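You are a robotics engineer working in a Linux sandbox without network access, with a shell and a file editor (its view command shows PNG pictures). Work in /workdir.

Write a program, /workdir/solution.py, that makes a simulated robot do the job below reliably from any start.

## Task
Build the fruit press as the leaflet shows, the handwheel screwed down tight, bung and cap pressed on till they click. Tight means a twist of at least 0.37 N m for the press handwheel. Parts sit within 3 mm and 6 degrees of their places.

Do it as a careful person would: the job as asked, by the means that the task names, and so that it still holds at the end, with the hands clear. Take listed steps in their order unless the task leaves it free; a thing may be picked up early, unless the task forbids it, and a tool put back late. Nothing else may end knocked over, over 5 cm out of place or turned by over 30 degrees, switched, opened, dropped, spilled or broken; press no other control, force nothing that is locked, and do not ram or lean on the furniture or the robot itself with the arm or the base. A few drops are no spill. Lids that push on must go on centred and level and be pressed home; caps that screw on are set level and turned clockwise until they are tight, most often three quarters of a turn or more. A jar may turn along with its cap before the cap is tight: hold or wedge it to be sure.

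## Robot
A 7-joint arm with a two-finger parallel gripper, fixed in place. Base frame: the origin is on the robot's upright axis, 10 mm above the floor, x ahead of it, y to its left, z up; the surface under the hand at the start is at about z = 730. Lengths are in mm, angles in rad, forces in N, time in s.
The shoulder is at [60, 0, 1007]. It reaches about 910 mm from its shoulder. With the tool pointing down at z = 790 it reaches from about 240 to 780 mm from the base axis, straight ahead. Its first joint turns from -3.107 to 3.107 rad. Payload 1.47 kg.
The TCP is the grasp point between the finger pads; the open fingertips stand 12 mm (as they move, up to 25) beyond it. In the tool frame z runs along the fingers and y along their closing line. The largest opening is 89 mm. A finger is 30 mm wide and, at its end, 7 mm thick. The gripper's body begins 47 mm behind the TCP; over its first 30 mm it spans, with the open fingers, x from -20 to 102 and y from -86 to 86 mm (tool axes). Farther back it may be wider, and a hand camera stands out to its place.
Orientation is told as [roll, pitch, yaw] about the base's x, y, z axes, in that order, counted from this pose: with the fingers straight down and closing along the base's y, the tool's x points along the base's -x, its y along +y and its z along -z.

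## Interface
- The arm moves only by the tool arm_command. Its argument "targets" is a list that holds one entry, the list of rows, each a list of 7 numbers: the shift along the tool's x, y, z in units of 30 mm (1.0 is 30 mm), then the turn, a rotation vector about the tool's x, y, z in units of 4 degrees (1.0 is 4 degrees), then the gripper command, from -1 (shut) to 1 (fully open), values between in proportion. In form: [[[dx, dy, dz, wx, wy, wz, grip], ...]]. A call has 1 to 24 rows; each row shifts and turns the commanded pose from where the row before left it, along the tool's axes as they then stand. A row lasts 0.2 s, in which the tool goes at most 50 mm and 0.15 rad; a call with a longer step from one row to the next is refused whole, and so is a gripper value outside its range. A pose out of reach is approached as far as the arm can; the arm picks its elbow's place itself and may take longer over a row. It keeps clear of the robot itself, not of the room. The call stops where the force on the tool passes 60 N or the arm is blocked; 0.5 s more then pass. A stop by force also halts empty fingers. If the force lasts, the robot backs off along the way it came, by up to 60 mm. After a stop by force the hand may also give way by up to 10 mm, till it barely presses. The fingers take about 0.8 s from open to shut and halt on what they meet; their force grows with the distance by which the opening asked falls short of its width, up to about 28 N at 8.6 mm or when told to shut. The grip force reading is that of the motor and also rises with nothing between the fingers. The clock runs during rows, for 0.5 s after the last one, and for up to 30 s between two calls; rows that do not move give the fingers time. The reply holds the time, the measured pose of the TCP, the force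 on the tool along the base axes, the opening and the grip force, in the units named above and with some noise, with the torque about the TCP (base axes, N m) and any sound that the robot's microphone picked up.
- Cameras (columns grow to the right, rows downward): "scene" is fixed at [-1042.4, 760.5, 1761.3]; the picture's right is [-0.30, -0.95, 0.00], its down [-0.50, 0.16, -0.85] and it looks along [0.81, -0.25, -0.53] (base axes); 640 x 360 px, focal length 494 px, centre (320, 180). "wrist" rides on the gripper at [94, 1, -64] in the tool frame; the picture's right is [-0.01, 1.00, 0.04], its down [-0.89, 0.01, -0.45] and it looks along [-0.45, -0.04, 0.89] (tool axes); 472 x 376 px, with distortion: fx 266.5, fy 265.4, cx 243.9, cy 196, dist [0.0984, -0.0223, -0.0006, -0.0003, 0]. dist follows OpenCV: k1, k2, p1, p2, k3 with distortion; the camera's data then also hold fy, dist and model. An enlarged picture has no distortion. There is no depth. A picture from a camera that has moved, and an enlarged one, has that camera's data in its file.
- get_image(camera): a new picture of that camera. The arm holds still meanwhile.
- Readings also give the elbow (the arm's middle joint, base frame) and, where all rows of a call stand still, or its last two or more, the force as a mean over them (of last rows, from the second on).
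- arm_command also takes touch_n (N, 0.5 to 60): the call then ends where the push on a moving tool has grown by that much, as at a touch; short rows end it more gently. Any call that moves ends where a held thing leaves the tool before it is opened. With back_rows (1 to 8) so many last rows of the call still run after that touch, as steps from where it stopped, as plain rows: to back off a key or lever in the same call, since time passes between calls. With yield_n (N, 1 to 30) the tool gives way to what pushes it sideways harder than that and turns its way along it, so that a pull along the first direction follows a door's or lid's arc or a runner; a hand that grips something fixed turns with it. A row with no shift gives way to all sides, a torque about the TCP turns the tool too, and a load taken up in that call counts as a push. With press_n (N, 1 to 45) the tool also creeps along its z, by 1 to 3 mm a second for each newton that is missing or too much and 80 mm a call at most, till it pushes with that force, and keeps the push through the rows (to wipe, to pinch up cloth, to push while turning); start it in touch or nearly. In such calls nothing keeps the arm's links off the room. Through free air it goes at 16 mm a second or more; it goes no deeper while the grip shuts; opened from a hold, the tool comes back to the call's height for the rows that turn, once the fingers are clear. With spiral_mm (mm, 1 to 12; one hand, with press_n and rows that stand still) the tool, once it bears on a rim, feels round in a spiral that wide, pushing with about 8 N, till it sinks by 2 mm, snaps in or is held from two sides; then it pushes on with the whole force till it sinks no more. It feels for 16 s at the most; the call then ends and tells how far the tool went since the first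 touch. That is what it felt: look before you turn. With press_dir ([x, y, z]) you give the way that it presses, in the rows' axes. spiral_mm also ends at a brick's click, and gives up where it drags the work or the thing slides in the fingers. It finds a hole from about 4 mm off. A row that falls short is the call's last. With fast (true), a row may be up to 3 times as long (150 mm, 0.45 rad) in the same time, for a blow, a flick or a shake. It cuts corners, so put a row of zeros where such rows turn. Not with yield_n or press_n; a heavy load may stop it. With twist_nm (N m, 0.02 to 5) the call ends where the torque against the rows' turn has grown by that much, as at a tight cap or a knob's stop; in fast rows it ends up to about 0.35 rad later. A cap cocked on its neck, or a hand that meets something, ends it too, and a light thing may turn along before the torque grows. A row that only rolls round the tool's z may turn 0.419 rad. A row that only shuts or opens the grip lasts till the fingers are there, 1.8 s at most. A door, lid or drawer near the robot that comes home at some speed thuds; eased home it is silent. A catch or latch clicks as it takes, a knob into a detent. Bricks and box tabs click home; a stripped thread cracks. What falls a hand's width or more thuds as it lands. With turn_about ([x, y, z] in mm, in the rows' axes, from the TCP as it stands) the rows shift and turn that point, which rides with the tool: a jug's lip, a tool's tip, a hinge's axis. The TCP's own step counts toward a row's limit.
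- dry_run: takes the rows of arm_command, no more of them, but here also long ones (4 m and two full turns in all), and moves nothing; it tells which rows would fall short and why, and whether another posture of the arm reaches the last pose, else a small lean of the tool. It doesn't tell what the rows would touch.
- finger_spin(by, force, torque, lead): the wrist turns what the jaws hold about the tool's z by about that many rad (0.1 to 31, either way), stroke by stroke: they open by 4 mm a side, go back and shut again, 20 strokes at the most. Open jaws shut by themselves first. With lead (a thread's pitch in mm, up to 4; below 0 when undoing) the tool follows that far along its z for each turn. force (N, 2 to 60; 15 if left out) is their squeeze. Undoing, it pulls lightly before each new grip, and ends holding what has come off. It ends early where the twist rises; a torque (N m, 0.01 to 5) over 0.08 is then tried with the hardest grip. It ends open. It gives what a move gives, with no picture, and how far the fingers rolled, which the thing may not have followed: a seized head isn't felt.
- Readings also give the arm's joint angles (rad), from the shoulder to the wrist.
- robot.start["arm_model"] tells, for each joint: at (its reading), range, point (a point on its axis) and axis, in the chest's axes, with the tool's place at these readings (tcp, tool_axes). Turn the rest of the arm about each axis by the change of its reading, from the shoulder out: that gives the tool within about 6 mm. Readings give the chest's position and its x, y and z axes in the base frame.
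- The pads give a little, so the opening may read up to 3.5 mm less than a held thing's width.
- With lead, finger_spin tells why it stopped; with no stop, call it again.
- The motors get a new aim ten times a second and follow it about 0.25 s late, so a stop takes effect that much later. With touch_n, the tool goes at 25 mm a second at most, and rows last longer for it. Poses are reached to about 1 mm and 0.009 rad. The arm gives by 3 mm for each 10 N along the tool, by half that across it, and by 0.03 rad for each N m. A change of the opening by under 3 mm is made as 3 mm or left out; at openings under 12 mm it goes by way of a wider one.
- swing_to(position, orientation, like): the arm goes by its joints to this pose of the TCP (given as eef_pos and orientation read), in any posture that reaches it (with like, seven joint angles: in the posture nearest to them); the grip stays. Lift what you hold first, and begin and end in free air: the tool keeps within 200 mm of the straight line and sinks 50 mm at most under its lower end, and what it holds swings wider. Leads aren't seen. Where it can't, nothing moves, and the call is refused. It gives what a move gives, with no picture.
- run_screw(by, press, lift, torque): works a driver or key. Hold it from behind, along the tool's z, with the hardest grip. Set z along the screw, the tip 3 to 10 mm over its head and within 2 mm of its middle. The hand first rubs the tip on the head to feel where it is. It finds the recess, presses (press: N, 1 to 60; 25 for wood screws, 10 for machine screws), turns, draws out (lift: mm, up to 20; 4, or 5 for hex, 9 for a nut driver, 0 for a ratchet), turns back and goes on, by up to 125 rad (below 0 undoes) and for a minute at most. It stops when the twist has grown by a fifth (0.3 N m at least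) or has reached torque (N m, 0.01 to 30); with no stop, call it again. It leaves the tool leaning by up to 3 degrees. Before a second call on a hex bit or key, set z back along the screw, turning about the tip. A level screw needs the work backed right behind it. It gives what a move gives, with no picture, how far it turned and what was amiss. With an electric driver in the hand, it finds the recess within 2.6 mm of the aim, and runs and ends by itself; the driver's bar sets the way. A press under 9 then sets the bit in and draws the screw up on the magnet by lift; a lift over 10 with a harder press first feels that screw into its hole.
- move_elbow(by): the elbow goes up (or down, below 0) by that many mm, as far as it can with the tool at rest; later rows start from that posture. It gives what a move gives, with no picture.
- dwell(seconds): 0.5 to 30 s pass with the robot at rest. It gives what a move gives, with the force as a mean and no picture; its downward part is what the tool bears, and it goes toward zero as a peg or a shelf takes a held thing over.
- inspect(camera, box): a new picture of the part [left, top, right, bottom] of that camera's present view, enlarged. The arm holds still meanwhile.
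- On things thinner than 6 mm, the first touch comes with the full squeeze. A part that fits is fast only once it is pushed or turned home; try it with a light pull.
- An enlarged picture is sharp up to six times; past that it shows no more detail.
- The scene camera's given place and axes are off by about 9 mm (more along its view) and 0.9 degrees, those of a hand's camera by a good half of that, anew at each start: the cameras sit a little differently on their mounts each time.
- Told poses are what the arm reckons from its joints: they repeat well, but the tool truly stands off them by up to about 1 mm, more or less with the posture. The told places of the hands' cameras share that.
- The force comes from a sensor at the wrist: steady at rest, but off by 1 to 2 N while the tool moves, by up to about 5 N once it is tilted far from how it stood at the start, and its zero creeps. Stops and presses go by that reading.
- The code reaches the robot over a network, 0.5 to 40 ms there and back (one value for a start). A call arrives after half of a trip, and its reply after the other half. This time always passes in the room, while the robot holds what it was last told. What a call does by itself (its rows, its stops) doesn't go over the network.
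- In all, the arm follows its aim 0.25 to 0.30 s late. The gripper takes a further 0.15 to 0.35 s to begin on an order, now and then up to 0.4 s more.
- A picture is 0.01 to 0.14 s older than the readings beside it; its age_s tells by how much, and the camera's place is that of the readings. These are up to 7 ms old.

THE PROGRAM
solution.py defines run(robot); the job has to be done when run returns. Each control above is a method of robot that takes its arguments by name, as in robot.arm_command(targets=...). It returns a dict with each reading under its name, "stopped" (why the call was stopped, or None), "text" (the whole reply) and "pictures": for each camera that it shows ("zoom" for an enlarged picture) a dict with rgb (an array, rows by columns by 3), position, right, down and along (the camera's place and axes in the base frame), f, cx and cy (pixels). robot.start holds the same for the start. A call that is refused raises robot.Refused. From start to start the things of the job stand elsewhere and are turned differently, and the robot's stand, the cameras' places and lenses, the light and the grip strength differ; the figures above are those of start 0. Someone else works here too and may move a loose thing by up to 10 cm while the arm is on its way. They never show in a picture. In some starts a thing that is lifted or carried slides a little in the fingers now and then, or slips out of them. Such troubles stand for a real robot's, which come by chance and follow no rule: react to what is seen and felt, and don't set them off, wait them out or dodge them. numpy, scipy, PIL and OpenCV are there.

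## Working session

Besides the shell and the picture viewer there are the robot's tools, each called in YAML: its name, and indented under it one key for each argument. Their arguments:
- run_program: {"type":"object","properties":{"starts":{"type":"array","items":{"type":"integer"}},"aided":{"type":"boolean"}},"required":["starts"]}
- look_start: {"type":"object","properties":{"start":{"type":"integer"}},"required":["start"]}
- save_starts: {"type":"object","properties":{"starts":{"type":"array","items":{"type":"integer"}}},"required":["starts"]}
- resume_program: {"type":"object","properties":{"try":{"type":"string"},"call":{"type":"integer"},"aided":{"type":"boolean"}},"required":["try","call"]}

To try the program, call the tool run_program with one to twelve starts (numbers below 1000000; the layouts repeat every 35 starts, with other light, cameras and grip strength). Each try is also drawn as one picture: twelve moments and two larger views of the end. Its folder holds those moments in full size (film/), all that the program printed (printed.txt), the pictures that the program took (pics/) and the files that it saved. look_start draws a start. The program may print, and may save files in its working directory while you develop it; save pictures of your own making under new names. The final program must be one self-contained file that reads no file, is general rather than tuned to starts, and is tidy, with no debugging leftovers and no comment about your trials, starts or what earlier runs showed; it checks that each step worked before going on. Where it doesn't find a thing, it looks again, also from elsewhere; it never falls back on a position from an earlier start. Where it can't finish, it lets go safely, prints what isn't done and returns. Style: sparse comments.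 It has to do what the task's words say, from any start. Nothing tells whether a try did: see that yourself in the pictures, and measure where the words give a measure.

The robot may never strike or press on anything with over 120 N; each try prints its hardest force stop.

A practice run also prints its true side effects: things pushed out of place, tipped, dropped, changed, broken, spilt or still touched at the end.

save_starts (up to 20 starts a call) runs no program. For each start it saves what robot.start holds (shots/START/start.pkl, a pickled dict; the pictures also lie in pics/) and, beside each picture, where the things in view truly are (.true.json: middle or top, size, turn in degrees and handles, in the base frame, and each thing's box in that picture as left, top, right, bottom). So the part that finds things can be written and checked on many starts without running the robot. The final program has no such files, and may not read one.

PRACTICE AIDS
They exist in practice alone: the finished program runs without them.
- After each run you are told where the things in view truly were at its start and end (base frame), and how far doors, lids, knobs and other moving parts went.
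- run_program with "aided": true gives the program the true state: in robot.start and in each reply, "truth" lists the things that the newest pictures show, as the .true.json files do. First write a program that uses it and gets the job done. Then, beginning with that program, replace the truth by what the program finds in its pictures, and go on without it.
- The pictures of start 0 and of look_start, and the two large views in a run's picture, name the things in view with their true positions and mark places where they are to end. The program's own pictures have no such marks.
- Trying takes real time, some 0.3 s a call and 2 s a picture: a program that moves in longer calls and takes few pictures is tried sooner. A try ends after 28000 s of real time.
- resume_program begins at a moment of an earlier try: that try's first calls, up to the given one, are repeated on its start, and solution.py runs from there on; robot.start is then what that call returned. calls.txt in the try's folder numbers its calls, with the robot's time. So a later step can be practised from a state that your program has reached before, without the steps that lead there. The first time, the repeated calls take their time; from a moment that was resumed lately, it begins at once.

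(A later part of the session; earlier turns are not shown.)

run_program:
  starts: [1,4,6,9,16,24]

```text
start 1: the program ran to its end; ended at 355 s after 259 calls; force stops 0; side effects: none; picture: runs/048_start1/film.png
truly, at the start (base frame, mm): oak stave middle [492.0, 366.0, 800.0], turned 160.0 degrees; oak stave middle [478.0, 326.0, 800.0], turned 160.0 degrees; oak stave middle [463.0, 285.0, 800.0], turned 160.0 degrees; oak stave middle [449.0, 245.0, 800.0], turned 160.0 degrees; oak stave middle [434.0, 205.0, 800.0], turned 160.0 degrees; oak stave middle [554.0, 344.0, 800.0], turned 160.0 degrees; oak stave middle [539.0, 304.0, 800.0], turned 160.0 degrees; oak stave middle [525.0, 263.0, 800.0], turned 160.0 degrees; oak stave middle [510.0, 223.0, 800.0], turned 160.0 degrees; oak stave middle [495.0, 182.0, 800.0], turned 160.0 degrees; basket hoop middle [458.0, -304.0, 758.0], turned 29.0 degrees; drain grid middle [462.0, -535.0, 756.0], turned -179.0 degrees; pressing plate middle [647.0, -251.0, 779.0], turned -10.0 degrees; pressing block middle [614.0, -372.0, 758.0], turned 0.0 degrees; pressing block middle [653.0, -510.0, 758.0], turned -29.0 degrees; thrust ring middle [420.0, 112.0, 752.0], turned -149.0 degrees
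truly, at the end (base frame, mm): oak stave middle [492.0, 366.0, 800.0], turned 160.0 degrees; oak stave middle [478.0, 326.0, 800.0], turned 160.0 degrees; oak stave middle [463.0, 285.0, 800.0], turned 160.0 degrees; oak stave middle [449.0, 245.0, 800.0], turned 160.0 degrees; oak stave middle [434.0, 205.0, 800.0], turned 160.0 degrees; oak stave middle [554.0, 344.0, 800.0], turned 160.0 degrees; oak stave middle [539.0, 304.0, 800.0], turned 160.0 degrees; oak stave middle [525.0, 263.0, 800.0], turned 160.0 degrees; oak stave middle [510.0, 223.0, 800.0], turned 160.0 degrees; oak stave middle [565.0, 108.0, 753.0], turned 138.0 degrees; basket hoop middle [458.0, -304.0, 758.0], turned 29.0 degrees; drain grid middle [610.0, -34.0, 791.0], turned -1.0 degrees; pressing plate middle [647.0, -251.0, 779.0], turned -10.0 degrees; pressing block middle [614.0, -372.0, 758.0], turned 0.0 degrees; pressing block middle [653.0, -510.0, 758.0], turned -29.0 degrees; thrust ring middle [420.0, 112.0, 752.0], turned -149.0 degrees

start 4: the program ran to its end; ended at 1034 s after 746 calls; force stops 0; side effects: none; picture: runs/048_start4/film.png
truly, at the start (base frame, mm): oak stave middle [306.0, 597.0, 784.0], turned -159.0 degrees; oak stave middle [319.0, 560.0, 784.0], turned -159.0 degrees; oak stave middle [333.0, 523.0, 784.0], turned -159.0 degrees; oak stave middle [347.0, 487.0, 784.0], turned -159.0 degrees; oak stave middle [361.0, 450.0, 784.0], turned -159.0 degrees; oak stave middle [361.0, 618.0, 784.0], turned -159.0 degrees; oak stave middle [375.0, 581.0, 784.0], turned -159.0 degrees; oak stave middle [389.0, 544.0, 784.0], turned -159.0 degrees; oak stave middle [403.0, 508.0, 784.0], turned -159.0 degrees; oak stave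 middle [416.0, 471.0, 784.0], turned -159.0 degrees; basket hoop middle [377.0, 22.0, 746.0], turned 167.0 degrees; drain grid middle [490.0, -214.0, 744.0], turned 94.0 degrees; pressing plate middle [538.0, 57.0, 764.0], turned -126.0 degrees; pressing block middle [346.0, 368.0, 746.0], turned 79.0 degrees; pressing block middle [658.0, -124.0, 746.0], turned 174.0 degrees; thrust ring middle [310.0, 231.0, 740.0], turned 151.0 degrees
truly, at the end (base frame, mm): oak stave middle [474.0, 222.0, 810.0], turned -68.0 degrees; oak stave middle [488.0, 283.0, 810.0], turned -140.0 degrees; oak stave middle [551.0, 288.0, 810.0], turned 149.0 degrees; oak stave middle [575.0, 230.0, 810.0], turned -104.0 degrees; oak stave middle [527.0, 190.0, 810.0], turned -176.0 degrees; oak stave middle [472.0, 255.0, 810.0], turned -104.0 degrees; oak stave middle [519.0, 296.0, 810.0], turned -174.0 degrees; oak stave middle [572.0, 263.0, 810.0], turned -68.0 degrees; oak stave middle [558.0, 202.0, 810.0], turned -140.0 degrees; oak stave middle [495.0, 198.0, 810.0], turned 148.0 degrees; basket hoop middle [523.0, 243.0, 845.0], turned -174.0 degrees; pressing plate middle [524.0, 242.0, 811.0], turned 98.0 degrees; pressing block middle [524.0, 243.0, 848.0], turned 76.0 degrees; pressing block middle [523.0, 244.0, 867.0], turned -144.0 degrees; thrust ring middle [523.0, 243.0, 880.0], turned 140.0 degrees; press handwheel middle [523.0, 243.0, 892.0], turned -70.0 degrees

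start 6: the program ran to its end; ended at 1056 s after 743 calls; force stops 0; side effects: none; picture: runs/048_start6/film.png
truly, at the start (base frame, mm): oak stave middle [619.0, 132.0, 790.0], turned 127.0 degrees; oak stave middle [586.0, 108.0, 790.0], turned 127.0 degrees; oak stave middle [554.0, 83.0, 790.0], turned 127.0 degrees; oak stave middle [521.0, 59.0, 790.0], turned 127.0 degrees; oak stave middle [489.0, 35.0, 790.0], turned 127.0 degrees; oak stave middle [656.0, 83.0, 790.0], turned 127.0 degrees; oak stave middle [623.0, 58.0, 790.0], turned 127.0 degrees; oak stave middle [591.0, 34.0, 790.0], turned 127.0 degrees; oak stave middle [559.0, 10.0, 790.0], turned 127.0 degrees; oak stave middle [526.0, -15.0, 790.0], turned 127.0 degrees; basket hoop middle [232.0, -377.0, 751.0], turned -92.0 degrees; drain grid middle [103.0, -586.0, 749.0], turned 162.0 degrees; pressing plate middle [404.0, -454.0, 770.0], turned -85.0 degrees; pressing block middle [414.0, -590.0, 751.0], turned 45.0 degrees; pressing block middle [703.0, -83.0, 751.0], turned 97.0 degrees; thrust ring middle [369.0, -122.0, 745.0], turned -143.0 degrees
truly, at the end (base frame, mm): oak stave middle [545.0, -180.0, 818.0], turned 152.0 degrees; oak stave middle [573.0, -239.0, 818.0], turned 79.0 degrees; oak stave middle [526.0, -283.0, 818.0], turned -173.0 degrees; oak stave middle [469.0, -252.0, 818.0], turned 115.0 degrees; oak stave middle [481.0, -188.0, 818.0], turned -136.0 degrees; oak stave middle [569.0, -205.0, 818.0], turned 115.0 degrees; oak stave middle [556.0, -268.0, 818.0], turned -137.0 degrees; oak stave middle [492.0, -276.0, 818.0], turned 151.0 degrees; oak stave middle [465.0, -218.0, 818.0], turned 80.0 degrees; oak stave middle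 [512.0, -175.0, 818.0], turned -173.0 degrees; basket hoop middle [519.0, -228.0, 854.0], turned -48.0 degrees; pressing plate middle [519.0, -229.0, 818.0], turned -48.0 degrees; pressing block middle [518.0, -228.0, 857.0], turned 67.0 degrees; pressing block middle [519.0, -229.0, 876.0], turned -151.0 degrees; thrust ring middle [518.0, -228.0, 890.0], turned -171.0 degrees; press handwheel middle [519.0, -228.0, 902.0], turned 45.0 degrees

start 9: the program ran to its end; ended at 564 s after 460 calls; force stops 0; side effects: none; picture: runs/048_start9/film.png
truly, at the start (base frame, mm): oak stave middle [472.0, 423.0, 796.0], turned 166.0 degrees; oak stave middle [462.0, 383.0, 796.0], turned 166.0 degrees; oak stave middle [452.0, 343.0, 796.0], turned 166.0 degrees; oak stave middle [442.0, 302.0, 796.0], turned 166.0 degrees; oak stave middle [433.0, 262.0, 796.0], turned 166.0 degrees; oak stave middle [533.0, 409.0, 796.0], turned 166.0 degrees; oak stave middle [523.0, 368.0, 796.0], turned 168.0 degrees; oak stave middle [514.0, 328.0, 796.0], turned 166.0 degrees; oak stave middle [504.0, 287.0, 796.0], turned 166.0 degrees; oak stave middle [494.0, 247.0, 796.0], turned 166.0 degrees; basket hoop middle [485.0, -270.0, 755.0], turned -82.0 degrees; drain grid middle [424.0, -466.0, 753.0], turned 151.0 degrees; pressing plate middle [692.0, -169.0, 775.0], turned -141.0 degrees; pressing block middle [761.0, -332.0, 755.0], turned -87.0 degrees; pressing block middle [631.0, -511.0, 755.0], turned 160.0 degrees; thrust ring middle [410.0, 76.0, 749.0], turned 66.0 degrees
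truly, at the end (base frame, mm): oak stave middle [472.0, 423.0, 796.0], turned 166.0 degrees; oak stave middle [462.0, 383.0, 796.0], turned 166.0 degrees; oak stave middle [452.0, 343.0, 796.0], turned 166.0 degrees; oak stave middle [442.0, 302.0, 796.0], turned 166.0 degrees; oak stave middle [433.0, 262.0, 796.0], turned 166.0 degrees; oak stave middle [533.0, 409.0, 796.0], turned 166.0 degrees; oak stave middle [523.0, 368.0, 796.0], turned 168.0 degrees; oak stave middle [514.0, 328.0, 796.0], turned 166.0 degrees; oak stave middle [504.0, 287.0, 796.0], turned 166.0 degrees; oak stave middle [622.0, 248.0, 790.0], turned 150.0 degrees; basket hoop middle [485.0, -270.0, 755.0], turned -82.0 degrees; drain grid middle [564.0, 53.0, 787.0], turned 42.0 degrees; pressing plate middle [692.0, -169.0, 775.0], turned -141.0 degrees; pressing block middle [761.0, -332.0, 755.0], turned -87.0 degrees; thrust ring middle [410.0, 76.0, 749.0], turned 66.0 degrees; spindle cap middle [537.0, -130.0, 754.0], turned -143.0 degrees

start 16: the program ran to its end; ended at 1122 s after 783 calls; force stops 0; side effects: none; picture: runs/048_start16/film.png
truly, at the start (base frame, mm): oak stave middle [527.0, 333.0, 786.0], turned 164.0 degrees; oak stave middle [516.0, 293.0, 786.0], turned 164.0 degrees; oak stave middle [504.0, 253.0, 786.0], turned 164.0 degrees; oak stave middle [493.0, 213.0, 786.0], turned 164.0 degrees; oak stave middle [481.0, 172.0, 786.0], turned 164.0 degrees; oak stave middle [589.0, 315.0, 786.0], turned 164.0 degrees; oak stave middle [577.0, 275.0, 786.0], turned 164.0 degrees; oak stave middle [565.0, 235.0, 786.0], turned 164.0 degrees; oak stave middle [554.0, 195.0, 786.0], turned 164.0 degrees; oak stave middle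 [542.0, 155.0, 786.0], turned 164.0 degrees; basket hoop middle [418.0, -333.0, 746.0], turned 112.0 degrees; drain grid middle [612.0, -482.0, 743.0], turned 104.0 degrees; pressing plate middle [649.0, -276.0, 765.0], turned 80.0 degrees; pressing block middle [701.0, -400.0, 745.0], turned -78.0 degrees; pressing block middle [855.0, -339.0, 745.0], turned -141.0 degrees; thrust ring middle [394.0, -139.0, 739.0], turned -127.0 degrees
truly, at the end (base frame, mm): oak stave middle [521.0, 21.0, 814.0], turned -161.0 degrees; oak stave middle [585.0, 2.0, 814.0], turned 127.0 degrees; oak stave middle [585.0, -65.0, 814.0], turned -124.0 degrees; oak stave middle [523.0, -87.0, 814.0], turned 163.0 degrees; oak stave middle [482.0, -33.0, 814.0], turned 91.0 degrees; oak stave middle [556.0, 21.0, 814.0], turned 163.0 degrees; oak stave middle [596.0, -32.0, 814.0], turned 91.0 degrees; oak stave middle [557.0, -87.0, 814.0], turned -161.0 degrees; oak stave middle [494.0, -67.0, 814.0], turned 127.0 degrees; oak stave middle [493.0, 0.0, 814.0], turned -125.0 degrees; basket hoop middle [539.0, -33.0, 851.0], turned 149.0 degrees; pressing plate middle [540.0, -32.0, 815.0], turned -123.0 degrees; pressing block middle [540.0, -33.0, 855.0], turned -24.0 degrees; pressing block middle [540.0, -33.0, 875.0], turned 153.0 degrees; thrust ring middle [540.0, -32.0, 889.0], turned -105.0 degrees; press handwheel middle [539.0, -33.0, 902.0], turned -2.0 degrees

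start 24: the program ran to its end; ended at 147 s after 126 calls; force stops 0; side effects: none; picture: runs/048_start24/film.png
truly, at the start (base frame, mm): oak stave middle [677.0, -393.0, 800.0], turned 93.0 degrees; oak stave middle [634.0, -395.0, 800.0], turned 93.0 degrees; oak stave middle [592.0, -397.0, 800.0], turned 93.0 degrees; oak stave middle [549.0, -399.0, 800.0], turned 93.0 degrees; oak stave middle [506.0, -401.0, 800.0], turned 93.0 degrees; oak stave middle [680.0, -458.0, 800.0], turned 93.0 degrees; oak stave middle [637.0, -460.0, 800.0], turned -89.0 degrees; oak stave middle [595.0, -462.0, 800.0], turned 93.0 degrees; oak stave middle [552.0, -464.0, 800.0], turned 93.0 degrees; oak stave middle [509.0, -466.0, 800.0], turned 93.0 degrees; basket hoop middle [89.0, -449.0, 758.0], turned -179.0 degrees; drain grid middle [-140.0, -479.0, 756.0], turned 39.0 degrees; pressing plate middle [181.0, -630.0, 778.0], turned 168.0 degrees; pressing block middle [-131.0, -698.0, 758.0], turned 164.0 degrees; pressing block middle [-63.0, -424.0, 758.0], turned 138.0 degrees; thrust ring middle [263.0, -373.0, 752.0], turned -177.0 degrees
truly, at the end (base frame, mm): oak stave middle [677.0, -393.0, 800.0], turned 93.0 degrees; oak stave middle [634.0, -395.0, 800.0], turned 93.0 degrees; oak stave middle [592.0, -397.0, 800.0], turned 93.0 degrees; oak stave middle [549.0, -399.0, 800.0], turned 93.0 degrees; oak stave middle [506.0, -401.0, 800.0], turned 93.0 degrees; oak stave middle [680.0, -458.0, 800.0], turned 93.0 degrees; oak stave middle [637.0, -460.0, 800.0], turned -89.0 degrees; oak stave middle [595.0, -462.0, 800.0], turned 93.0 degrees; oak stave middle [552.0, -464.0, 800.0], turned 93.0 degrees; oak stave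 middle [509.0, -466.0, 800.0], turned 93.0 degrees; basket hoop middle [89.0, -449.0, 758.0], turned -179.0 degrees; drain grid middle [-140.0, -479.0, 756.0], turned 39.0 degrees; pressing plate middle [181.0, -630.0, 778.0], turned 168.0 degrees; pressing block middle [-63.0, -424.0, 758.0], turned 138.0 degrees; thrust ring middle [263.0, -373.0, 752.0], turned -177.0 degrees; press handwheel middle [67.0, -664.0, 757.0], turned 81.0 degrees
```

```bash
cd /workdir && ls && ls dev dev/src && wc -l dev/src/*.py
```

```text
dev
pics
runs
shots
solution.py
start0
dev:
build.py
cal0.py
data.py
det.py
dv.py
e1.py
e10.py
e11.py
e12.py
e13.py
e14.py
e15.py
e16.py
e2.py
e3.py
e4.py
e5.py
e6.py
e7.py
e8.py
e9.py
ed.py
found
lg.py
lg.sh
lib0.py
lib1.py
m.py
meas.py
mock.py
mont.py
pv.py
show.py
sol.py
src
tr.py

dev/src:
a_geom.py
b_arm.py
c_view.py
d_solids.py
e_find.py
f_bench.py
g_mover.py
h_handler.py
i_steps.py
z_dbg.py
  166 dev/src/a_geom.py
  122 dev/src/b_arm.py
  160 dev/src/c_view.py
  195 dev/src/d_solids.py
  130 dev/src/e_find.py
   96 dev/src/f_bench.py
  145 dev/src/g_mover.py
  256 dev/src/h_handler.py
  395 dev/src/i_steps.py
   16 dev/src/z_dbg.py
 1681 total
```

```bash
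cd /workdir && cat dev/lg.sh; dev/lg.sh 048_start1 048_start9 048_start24
```

```text
#!/bin/bash
# brief log: steps, troubles
for r in "$@"; do python3 /workdir/dev/lg.py $r; done
== 048_start1  
   look_for handwheel ['0.09'] [ 721.8 -421.2 757.4] [-1.1 -1. 9.2]
   look_for bung ['0.09', '0.04'] [404. 27.7 758.6] [-12.3 -3.4 10.4]
  snap top72.2 
  stave@251 stave: the stave does not go down
  stave@251 SLID
  stave@251 hold 0.43 foot [-1.1 -0.7 -6.2] turn [-0.2 0.3 -0.1] s 0.988 
  stave@251 STOPPED 294.4 stopped in row 6: the held thing left the tool; the commanded pose is now the measured one [608. 106.2 907. ] ['enga
  stave@251 stave: it slipped out of the fingers
  stave@251 look_for stave ['0.07', '0.11', '0.07'] [539.2 189.3 762.2] [-63.2 86.4 14. ]
  stave@251 stave: the hand cannot get at the stave
  stave@251 stave: the hand cannot get at the stave
  stave@251 stave: the hand cannot get at the stave
  stave@251 stave: the hand cannot get at the stave
  stave@251 Stopped: the hand cannot get at the stave. Not fitted: stave, stave, stave, stave, stave, stave, stave, stave, stave, stave, hoop,
  END [609.7 -34. 748.2]
== 048_start9 base0.36(stave@224) 
   look_for bung ['0.09', '0.03'] [392.2 -93.7 755.2] [ 0. -0. 10.1]
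  snap top72.6 
  stave@224 SLID
  stave@224 hold 0.63 foot [2.5 0.7 8.7] turn [0.1 0.1 0. ] s 1.008 stave@224:1probes 
  stave@224 SLID
  stave@224:19probes 
  stave@224 stave: the stave would not go in
  stave@224 SLID
  stave@224 hold 0.69 foot [1.7 0.4 9.2] turn [0.1 0.1 0. ] s 1.010 stave@224:5probes 
  stave@224 stave: the stave does not go down
  stave@224 STOPPED 397.7 stopped in row 4: the held thing left the tool; the commanded pose is now the measured one [596.7 188.8 909.5] ['eng
  stave@224 stave: it slipped out of the fingers
  stave@224 look_for stave ['0.33', '0.13', '0.11'] [600.4 297.8 749.8] [ -1.1 112.8 4.7]
  stave@224 SLID
  stave@224 hold 0.70 foot [2. 0.2 7.6] turn [ 0.1 -0.3 0. ] s 1.009 
  stave@224 stave: the stave does not go down
  stave@224 SLID
  stave@224 hold 0.65 foot [2.2 0.2 9.5] turn [-0. -0.5 -0. ] s 1.011 
  stave@224 stave: the stave does not go down
  stave@224 hold 0.65 foot [ 4.2 -0.5 -1.4] turn [-0.1 2.1 -0. ] s 0.982 
  stave@224 SLID
  stave@224 hold 0.64 foot [-4.4 0.6 8.9] turn [ 0.1 -0.4 0. ] s 1.007 stave@224:4probes 
  stave@224 stave: the stave does not go down
  stave@224 Stopped: the stave does not go down. Not fitted: stave, stave, stave, stave, stave, stave, stave, stave, stave, stave, hoop, press
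 
== 048_start24  
   look_for drain grid ['0.01'] [ 447.3 -651.7 756. ] [171.4 1.7 8.2]
   look_for drain grid ['0.01'] [ 279. -653.6 756. ] [ 3.1 -0.1 8.2]
   Stopped: the drain grid cannot be found. Not fitted: bung, drain grid, stave, stave, stave, stave, stave, stave, stave, stave, sta
  END [ 332.2 -509. 747.8]
```

```bash
cd /workdir && cat dev/src/a_geom.py dev/src/b_arm.py dev/src/c_view.py
```

```text
"""Builds the fruit press: bung, grid, staves, hoop, plate, blocks, thrust ring, handwheel, cap.

Lengths are in mm, angles in rad. The hand camera is calibrated on the table's grain, every
part is found by fitting its outline, and moves are checked against a model of the table top.
"""
import collections
import contextlib
import functools
import itertools

import cv2
import numpy as np
from scipy.ndimage import maximum_filter1d
from scipy.optimize import least_squares
from scipy.spatial.transform import Rotation

UP = np.array([0.0, 0.0, 1.0])
SHOULDER = np.array([60.0, 0.0, 1007.0])
JOINT_STIFFNESS = np.array([1.5e6, 1.0e6, 0.8e6])
FINGERS_DOWN = np.diag([-1.0, 1.0, -1.0])
DEG = np.pi / 180
CORNERS = np.array(list(itertools.product((-1, 1), repeat=3)))
np.set_printoptions(suppress=True, linewidth=170, precision=1)  #dbg


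class Trouble(Exception):
    """A step did not work."""


class Dropped(Trouble):
    """The held part left the fingers."""


class OutOfReach(Trouble):
    """The arm could not get there."""


class Missing(Trouble):
    """A part is not where it was."""


class BaseMoved(Trouble):
    """The base is not where it was."""


class Unseated(Trouble):
    """A part rests on the rim of its seat."""


def unit(v):
    return v / np.maximum(np.linalg.norm(v, axis=-1, keepdims=True), 1e-9)


def wrap(angle):
    return (angle + np.pi) % (2 * np.pi) - np.pi


def heading(angle):
    return np.stack([np.cos(angle), np.sin(angle), np.zeros_like(angle, float)], -1)


def turn(vector):
    return cv2.Rodrigues(np.array(vector, float))[0]


def turn_vector(matrix):
    return Rotation.from_matrix(matrix).as_rotvec()


def yawed(angle):
    return turn([0, 0, angle])


def swing(a, b):
    """The shortest rotation vector that takes direction a to direction b."""
    axis = np.cross(a, b)
    return unit(axis) * np.arctan2(np.linalg.norm(axis), a @ b)


def azimuth(p):
    return np.arctan2(p[1] - SHOULDER[1], p[0] - SHOULDER[0])


def apart(a, b):
    return np.linalg.norm((a - b)[..., :2], axis=-1)


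def polar(angle, radius, z):
    return SHOULDER * [1, 1, 0] + radius * heading(angle) + z * UP


class Pose:
    def __init__(self, p=(0, 0, 0), R=np.eye(3)):
        self.p, self.R = np.array(p, float), R

    def __matmul__(self, other):
        if isinstance(other, Pose):
            return Pose(self @ other.p, self.R @ other.R)
        return np.asarray(other) @ self.R.T + self.p

    def __add__(self, shift):
        return Pose(self.p + shift, self.R)

    def inv(self):
        return Pose(-self.R.T @ self.p, self.R.T)

    @property
    def yaw(self):
        return np.arctan2(self.R[1, 0], self.R[0, 0])

    @property
    def tilt(self):
        return np.arccos(np.clip(self.R[2, 2], -1, 1))


def hand_axes(yaw, lean=0.0):
    """Tool axes with the camera toward yaw; a positive lean raises the camera."""
    return yawed(yaw + np.pi) @ turn([0, lean, 0]) @ FINGERS_DOWN


def to_arm_coordinates(pose):
    """Azimuth, radius, height, roll and tilt, in which straight paths avoid the wrist's stop."""
    angle, tilt = azimuth(pose.p), swing(-UP, pose.R[:, 2])
    roll = wrap(Pose(R=turn(-tilt) @ pose.R).yaw - angle)
    return np.r_[angle, apart(pose.p, SHOULDER), pose.p[2], roll, (yawed(-angle) @ tilt)[:2]]


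def from_arm_coordinates(c):
    return Pose(polar(*c[:3]), turn(yawed(c[0]) @ [c[4], c[5], 0]) @ hand_axes(c[0] + c[3]))


def wrist_centre(pose):
    flange = pose.p - 247 * pose.R[:, 2]
    across = heading(azimuth(flange) + np.pi / 2)
    return flange - 76 * unit(np.cross(pose.R[:, 2], across))


def stretch(pose):
    return np.linalg.norm(wrist_centre(pose) - SHOULDER)


def in_reach(pose, limit=640):
    wrist = wrist_centre(pose) - SHOULDER
    return 235 < np.linalg.norm(wrist) < limit and np.hypot(*wrist[:2]) > 190 and abs(to_arm_coordinates(pose)[3]) < 2.55


def within_reach(c):
    """The pose at these arm coordinates, moved in or out as far as the arm needs."""
    for _ in range(60):
        pose = from_arm_coordinates(c)
        far, near = stretch(pose) > 642, apart(wrist_centre(pose), SHOULDER) < 190
        if not far and not near:
            break
        c[1] += -5 if far else 5
    return pose


def upright_posture(pose):
    """Rough joint angles that reach the pose with the elbow straight up."""
    upper, fore, upper_bend, fore_bend = 297.7, 351.2, 0.177, 0.2225
    wrist, c = wrist_centre(pose) - SHOULDER, to_arm_coordinates(pose)
    span = min(np.linalg.norm(wrist), upper + fore - 1)
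    shoulder = (np.arctan2(np.hypot(*wrist[:2]), wrist[2]) - upper_bend
                - np.arccos((upper ** 2 + span ** 2 - fore ** 2) / (2 * upper * span)))
    elbow = np.arccos((span ** 2 - upper ** 2 - fore ** 2) / (2 * upper * fore)) + upper_bend + fore_bend
    return np.array([np.arctan2(wrist[1], wrist[0]), shoulder, 0, elbow, 0, np.pi - shoulder - elbow + c[5], -c[3]])
class Arm:
    """Turns poses into rows, and keeps an estimate of the pose that the arm was last told."""

    def __init__(self, robot):
        self.robot = robot
        self.grip = 1.0
        self.heard = ""
        self.read(robot.start)
        self.resync()

    def read(self, reply):
        self.reply = reply
        axes = Rotation.from_euler("xyz", reply["orientation"]).as_matrix() @ FINGERS_DOWN
        self.pose = Pose(reply["eef_pos"], axes)
        self.width, self.twist = reply["width"], reply["moment"][2]
        self.force = np.array(reply.get("mean force", reply["ft_force"]))
        self.heard += reply.get("heard") or ""
        if reply.get("stopped") and "as was asked" not in reply["stopped"]: print("   STOPPED", reply["t"], reply["stopped"][:90], self.pose.p, [f.name for f in traceback.extract_stack()[-6:-1]])  #dbg
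        if reply.get("heard"): print("   heard", reply["heard"], reply["t"])  #dbg
        return reply

    def resync(self):
        self.aim, self.shift_doubt, self.turn_doubt = self.pose, 1.0, 1.0

    def rows(self, poses, step, angle):
        rows, at = [], self.aim
        for pose in poses:
            shift, spin = pose.p - at.p, turn_vector(at.R.T @ pose.R)
            n = int(max(np.linalg.norm(shift) / step, np.linalg.norm(spin) / angle)) + 1
            for k in range(n):
                along = (at.R @ turn(spin * k / n)).T @ shift / n
                rows.append(np.r_[along / 30, spin / n / (4 * DEG), self.grip].tolist())
            at = pose
        return rows

    def can_follow(self, poses):
        picks = np.unique(np.linspace(0, len(poses) - 1, 24).round().astype(int))
        try:
            reply = self.robot.dry_run(targets=[self.rows([poses[k] for k in picks], 4000, 7)])
        except self.robot.Refused:
            return False
        text = reply["text"]
        if "would fall short" in text: print("   dry", text[text.find("("):][:130])  #dbg
        return "would fall short" not in text or ("joint 1 at" in text and "another posture" in text)

    def send(self, rows, **options):
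        """Runs rows and returns why they stopped, if they did."""
        for k in range(0, len(rows), 24):
            reply = self.read(self.robot.arm_command(targets=[rows[k:k + 24]], **options))
            why = reply["stopped"]
            if why and "left the tool" in why:
                self.resync()
                raise Dropped("it slipped out of the fingers")
            if why or "out of reach" in reply["text"]:
                return why or "out of reach"
        return None

    def follow(self, poses, step=30.0):
        """Moves through free air."""
        way = np.linalg.norm(poses[-1].p - self.aim.p)
        why = self.send(self.rows(poses, step, 0.14))
        if why:
            self.resync()
            print("   follow stopped:", self.reply["text"][:400])  #dbg
            raise (Trouble if "force" in why else OutOfReach)(why)
        goal = poses[-1]
        self.shift_doubt += self.turn_doubt * (way / 150) ** 2 + 0.02
        self.turn_doubt += 0.01
        self.shift_doubt += 10 * (np.linalg.norm(self.pose.p - goal.p) > 2.5)
        self.turn_doubt += 10 * (np.linalg.norm(turn_vector(self.pose.R @ goal.R.T)) > 0.02)
        self.shift_doubt /= 1 + self.shift_doubt
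        self.turn_doubt /= 1 + self.turn_doubt
        self.aim = Pose(goal.p + self.shift_doubt * (self.pose.p - goal.p),
                        turn(self.turn_doubt * turn_vector(self.pose.R @ goal.R.T)) @ goal.R)

    def straighten(self):
        """Brings the elbow upright while the tool stays put."""
        angles = Rotation.from_matrix(self.aim.R @ FINGERS_DOWN).as_euler("xyz")
        try:
            self.read(self.robot.swing_to(position=self.aim.p.tolist(), orientation=angles.tolist(),
                                          like=upright_posture(self.aim).tolist()))
        except self.robot.Refused:
            return
        self.resync()

    def lift_elbow(self):
        with contextlib.suppress(self.robot.Refused):
            self.read(self.robot.move_elbow(by=200))

    def feel(self, shift, force, step=4.9):
        """Moves straight until the push grows by force; tells whether it touched."""
        start, way = self.aim, unit(shift)
        why = self.send(self.rows([start + shift], step, 1), touch_n=force)
        self.aim = start + (way * ((self.pose.p - start.p) @ way) if why else shift)
        if why and "as much as was asked" not in why:
            self.resync()
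            raise Trouble(why)
        return bool(why)

    def press(self, force, rows=4, roll=0.0):
        """Pushes straight down with that force, aiming inward by as much as the joints give outward."""
        across = heading(azimuth(self.pose.p) + np.pi / 2)
        levers = np.cross(across, self.pose.p - [SHOULDER, self.reply["elbow"], wrist_centre(self.pose)])
        way = -unit(levers.T @ (levers[:, 2] / JOINT_STIFFNESS) + 0.3 * UP)
        self.send([[0, 0, 0, 0, 0, float(roll / rows / (4 * DEG)), self.grip]] * rows,
                  press_n=float(np.clip(-way[2] * force, 1, 45)), press_dir=(way @ self.aim.R).tolist())
        self.resync_loaded()

    def resync_loaded(self):
        self.resync()
        self.aim, self.shift_doubt = self.pose + -self.force * [0.25, 0.25, 0.45], 10.0

    def ease(self):
        """Takes a push back."""
        for _ in range(4):
            self.press(1)
            if self.force[2] < 5:
                break

    def jaws(self, opening):
        self.grip = float(np.clip(opening / 44.5 - 1, -1, 1))
        self.read(self.robot.arm_command(targets=[[[0] * 6 + [self.grip]]]))
def camera_pose(picture):
    u, _, v = np.linalg.svd(np.array([picture["right"], picture["down"], picture["along"]]).T)
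    return Pose(picture["position"], u @ v)


class View:
    """An undistorted picture with its camera."""

    def __init__(self, picture, correction):
        self.rgb = picture["rgb"]
        self.f, self.centre = picture["f"], np.array([picture["cx"], picture["cy"]]) - 0.5
        self.told = camera_pose(picture)
        self.camera = self.told @ correction
        self.tone = np.log(cv2.GaussianBlur(self.rgb.astype(np.float32), (0, 0), 0.8) + 20)
        self.clear = np.zeros(self.rgb.shape[:2], np.uint8)
        self.clear[2:-2, 2:-2] = 1

    def project(self, points):
        c = (points - self.camera.p) @ self.camera.R
        return c[..., :2] / np.maximum(c[..., 2:], 1.0) * self.f + self.centre

    def at_pixels(self, uv):
        """Log colours at a 2-D array of pixels, and where these are usable."""
        uv = uv.astype(np.float32)
        return (cv2.remap(self.tone, uv, None, cv2.INTER_LINEAR, borderMode=cv2.BORDER_REPLICATE),
                cv2.remap(self.clear, uv, None, cv2.INTER_NEAREST) > 0)

    def sample(self, points):
        return self.at_pixels(self.project(points))

    def hide(self, corners):
        outline = cv2.convexHull(self.project(corners).clip(-2e4, 2e4).astype(np.int32))
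        cv2.fillConvexPoly(self.clear, outline, 0)


class HandCamera:
    def __init__(self, arm):
        self.arm = arm
        self.lens = arm.robot.start["pictures"]["wrist"]
        self.told_mount = arm.pose.inv() @ camera_pose(self.lens)
        self.correction = Pose()

    @property
    def mount(self):
        return self.told_mount @ self.correction

    def standpoint(self, target, distance, roll, slant=0.0):
        """The tool pose that shows target clear of the fingers, slant away from straight down."""
        axes = hand_axes(azimuth(target) + roll, 0.3 + slant)
        ray = np.array([-np.sin(0.3), 0, np.cos(0.3)])
        return Pose(target - axes @ (self.mount.p + distance * ray), axes)

    def take(self, box=(0, 0, 1, 1)):
        height, width = self.lens["rgb"].shape[:2]
        box = (np.clip(box, 0, 1) * [width, height, width, height]).round().astype(int).tolist()
        picture = self.arm.robot.inspect(camera="wrist", box=box)["pictures"]["zoom"]
        view = View(picture, self.correction)
        view.tool = view.told @ self.told_mount.inv()
        for solid in finger_solids(self.arm.width):
            view.hide(view.tool @ solid.corners(1.0 if self.correction.p.any() else 7.0))
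        return view

    def zoom(self, target, radius):
        c = (self.arm.pose @ self.mount).inv() @ target
        size = np.array(self.lens["rgb"].shape[1::-1])
        depth = max(c[2], 30.0)
        half = max(self.lens["f"] * radius * np.linalg.norm(c) / depth ** 2, 31)
        middle = c[:2] / depth * self.lens["f"] + [self.lens["cx"], self.lens["cy"]]
        middle = np.clip(middle, 20, size - 20)
        return self.take(np.r_[(middle - half) / size, (middle + half) / size])


def level_grid(low, high, pitch, z):
    x, y = np.meshgrid(np.arange(low[0], high[0], pitch), np.arange(low[1], high[1], pitch))
    return np.dstack([x, y, np.full_like(x, z)])


def blur(image, sigma):
    return cv2.GaussianBlur(image, (0, 0), sigma)


def grain_matches(views, centre, z, search):
    """Pairs of camera rays that show the same patch of the table."""
    pitch, half = 1.3, 12
    reach = half + search
    grid = level_grid(centre - 340, centre + 340, pitch, z)
    grains = []
    for view in views:
        tone, usable = view.sample(grid)
        band = blur(tone.mean(2), 0.6) - blur(tone.mean(2), 3)
        usable = cv2.erode(usable.astype(np.uint8), np.ones((2 * half + 3,) * 2, np.uint8))
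        usable = np.pad(usable[reach:-reach, reach:-reach], reach)
        grains.append((band / np.sqrt(blur(band * band, 4) + 1e-4), usable))
    matches = []
    for i, (a, usable) in enumerate(grains):
        spots = cv2.goodFeaturesToTrack(a, 90, 0.05, 18, mask=usable, blockSize=15)
        for x, y in [] if spots is None else spots[:, 0].astype(int):
            patch = a[y - half:y + half + 1, x - half:x + half + 1]
            for j, (b, seen) in enumerate(grains):
                if i == j or not seen[y, x]:
                    continue
                window = b[y - reach:y + reach + 1, x - reach:x + reach + 1]
                score = cv2.matchTemplate(window, patch, cv2.TM_CCOEFF_NORMED)
                _, best, _, (u, v) = cv2.minMaxLoc(score)
                if best < 0.65 or min(u, v) == 0 or max(u, v) == 2 * search:
                    continue
                before, after = score[[v, v - 1], [u - 1, u]], score[[v, v + 1], [u + 1, u]]
                peak = [u, v] + (after - before) / (4 * best - 2 * (after + before) + 1e-9)
                other = grid[y, x] + pitch * np.r_[peak - search, 0]
                matches.append([i, j, *(views[i].camera.inv() @ grid[y, x]), *(views[j].camera.inv() @ other)])
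    return np.array(matches)


def calibrate(views, centre, z):
    """The camera's true seat on the hand and the table's height, from overlapping views."""
    told_p, told_R = np.array([v.told.p for v in views]), np.array([v.told.R for v in views])
    x = guess = np.r_[np.zeros(6), z]
    spread = np.array([5, 5, 5, 0.01, 0.01, 0.01, 20])

    def gaps(x):
        places, axes = told_p + told_R @ x[:3], told_R @ turn(x[3:6])
        hits, heights = [], 0
        for side in (0, 1):
            k = matches[:, side].astype(int)
            rays = np.einsum("nij,nj->ni", axes[k], matches[:, 2 + 3 * side:5 + 3 * side])
            hits.append(places[k, :2] + rays[:, :2] * (x[6] - places[k, 2:]) / rays[:, 2:])
            heights = heights + places[k, 2:] - x[6]
        return np.r_[((hits[0] - hits[1]) * 800 / heights).ravel(), (x - guess) / spread]

    for search, tolerances in ((22, (6, 1.5)), (6, (0.8,)), (3, (0.4,))):
        matches = grain_matches(views, centre, x[6], search)
        if len(matches) < 60:
            raise Trouble("the table shows too little to calibrate the camera")
        for tolerance in tolerances:
            x = least_squares(gaps, x, loss="cauchy", f_scale=tolerance, x_scale=spread).x
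        correction = Pose(x[:3], turn(x[3:6]))
        for view in views:
            view.camera = view.told @ correction
    print("cal", len(matches), x * [1, 1, 1, 1e3, 1e3, 1e3, 1], round(np.median(abs(gaps(x))), 2))  #dbg
    return correction, x[6]


def redness(tone):
    return tone[..., 0] - tone[..., 1]


def reddest_disc(views, z):
    """Roughly where the press's tray is."""
    grid = level_grid([-300, -950], [1000, 950], 5.0, z)
    total, count = 0, 1e-3
    for view in views:
        tone, usable = view.sample(grid)
        if usable.any():
            red = redness(tone) - np.median(redness(tone)[usable])
            total, count = total + usable * red.clip(0, 0.7), count + usable
    disc = cv2.getStructuringElement(cv2.MORPH_ELLIPSE, (43, 43)).astype(float)
    score = cv2.filter2D(total / count, -1, disc / disc.sum())
    score[abs(apart(grid, SHOULDER) - 550) > 300] = 0
    x, y = cv2.minMaxLoc(score)[3]
    return grid[y, x]
```

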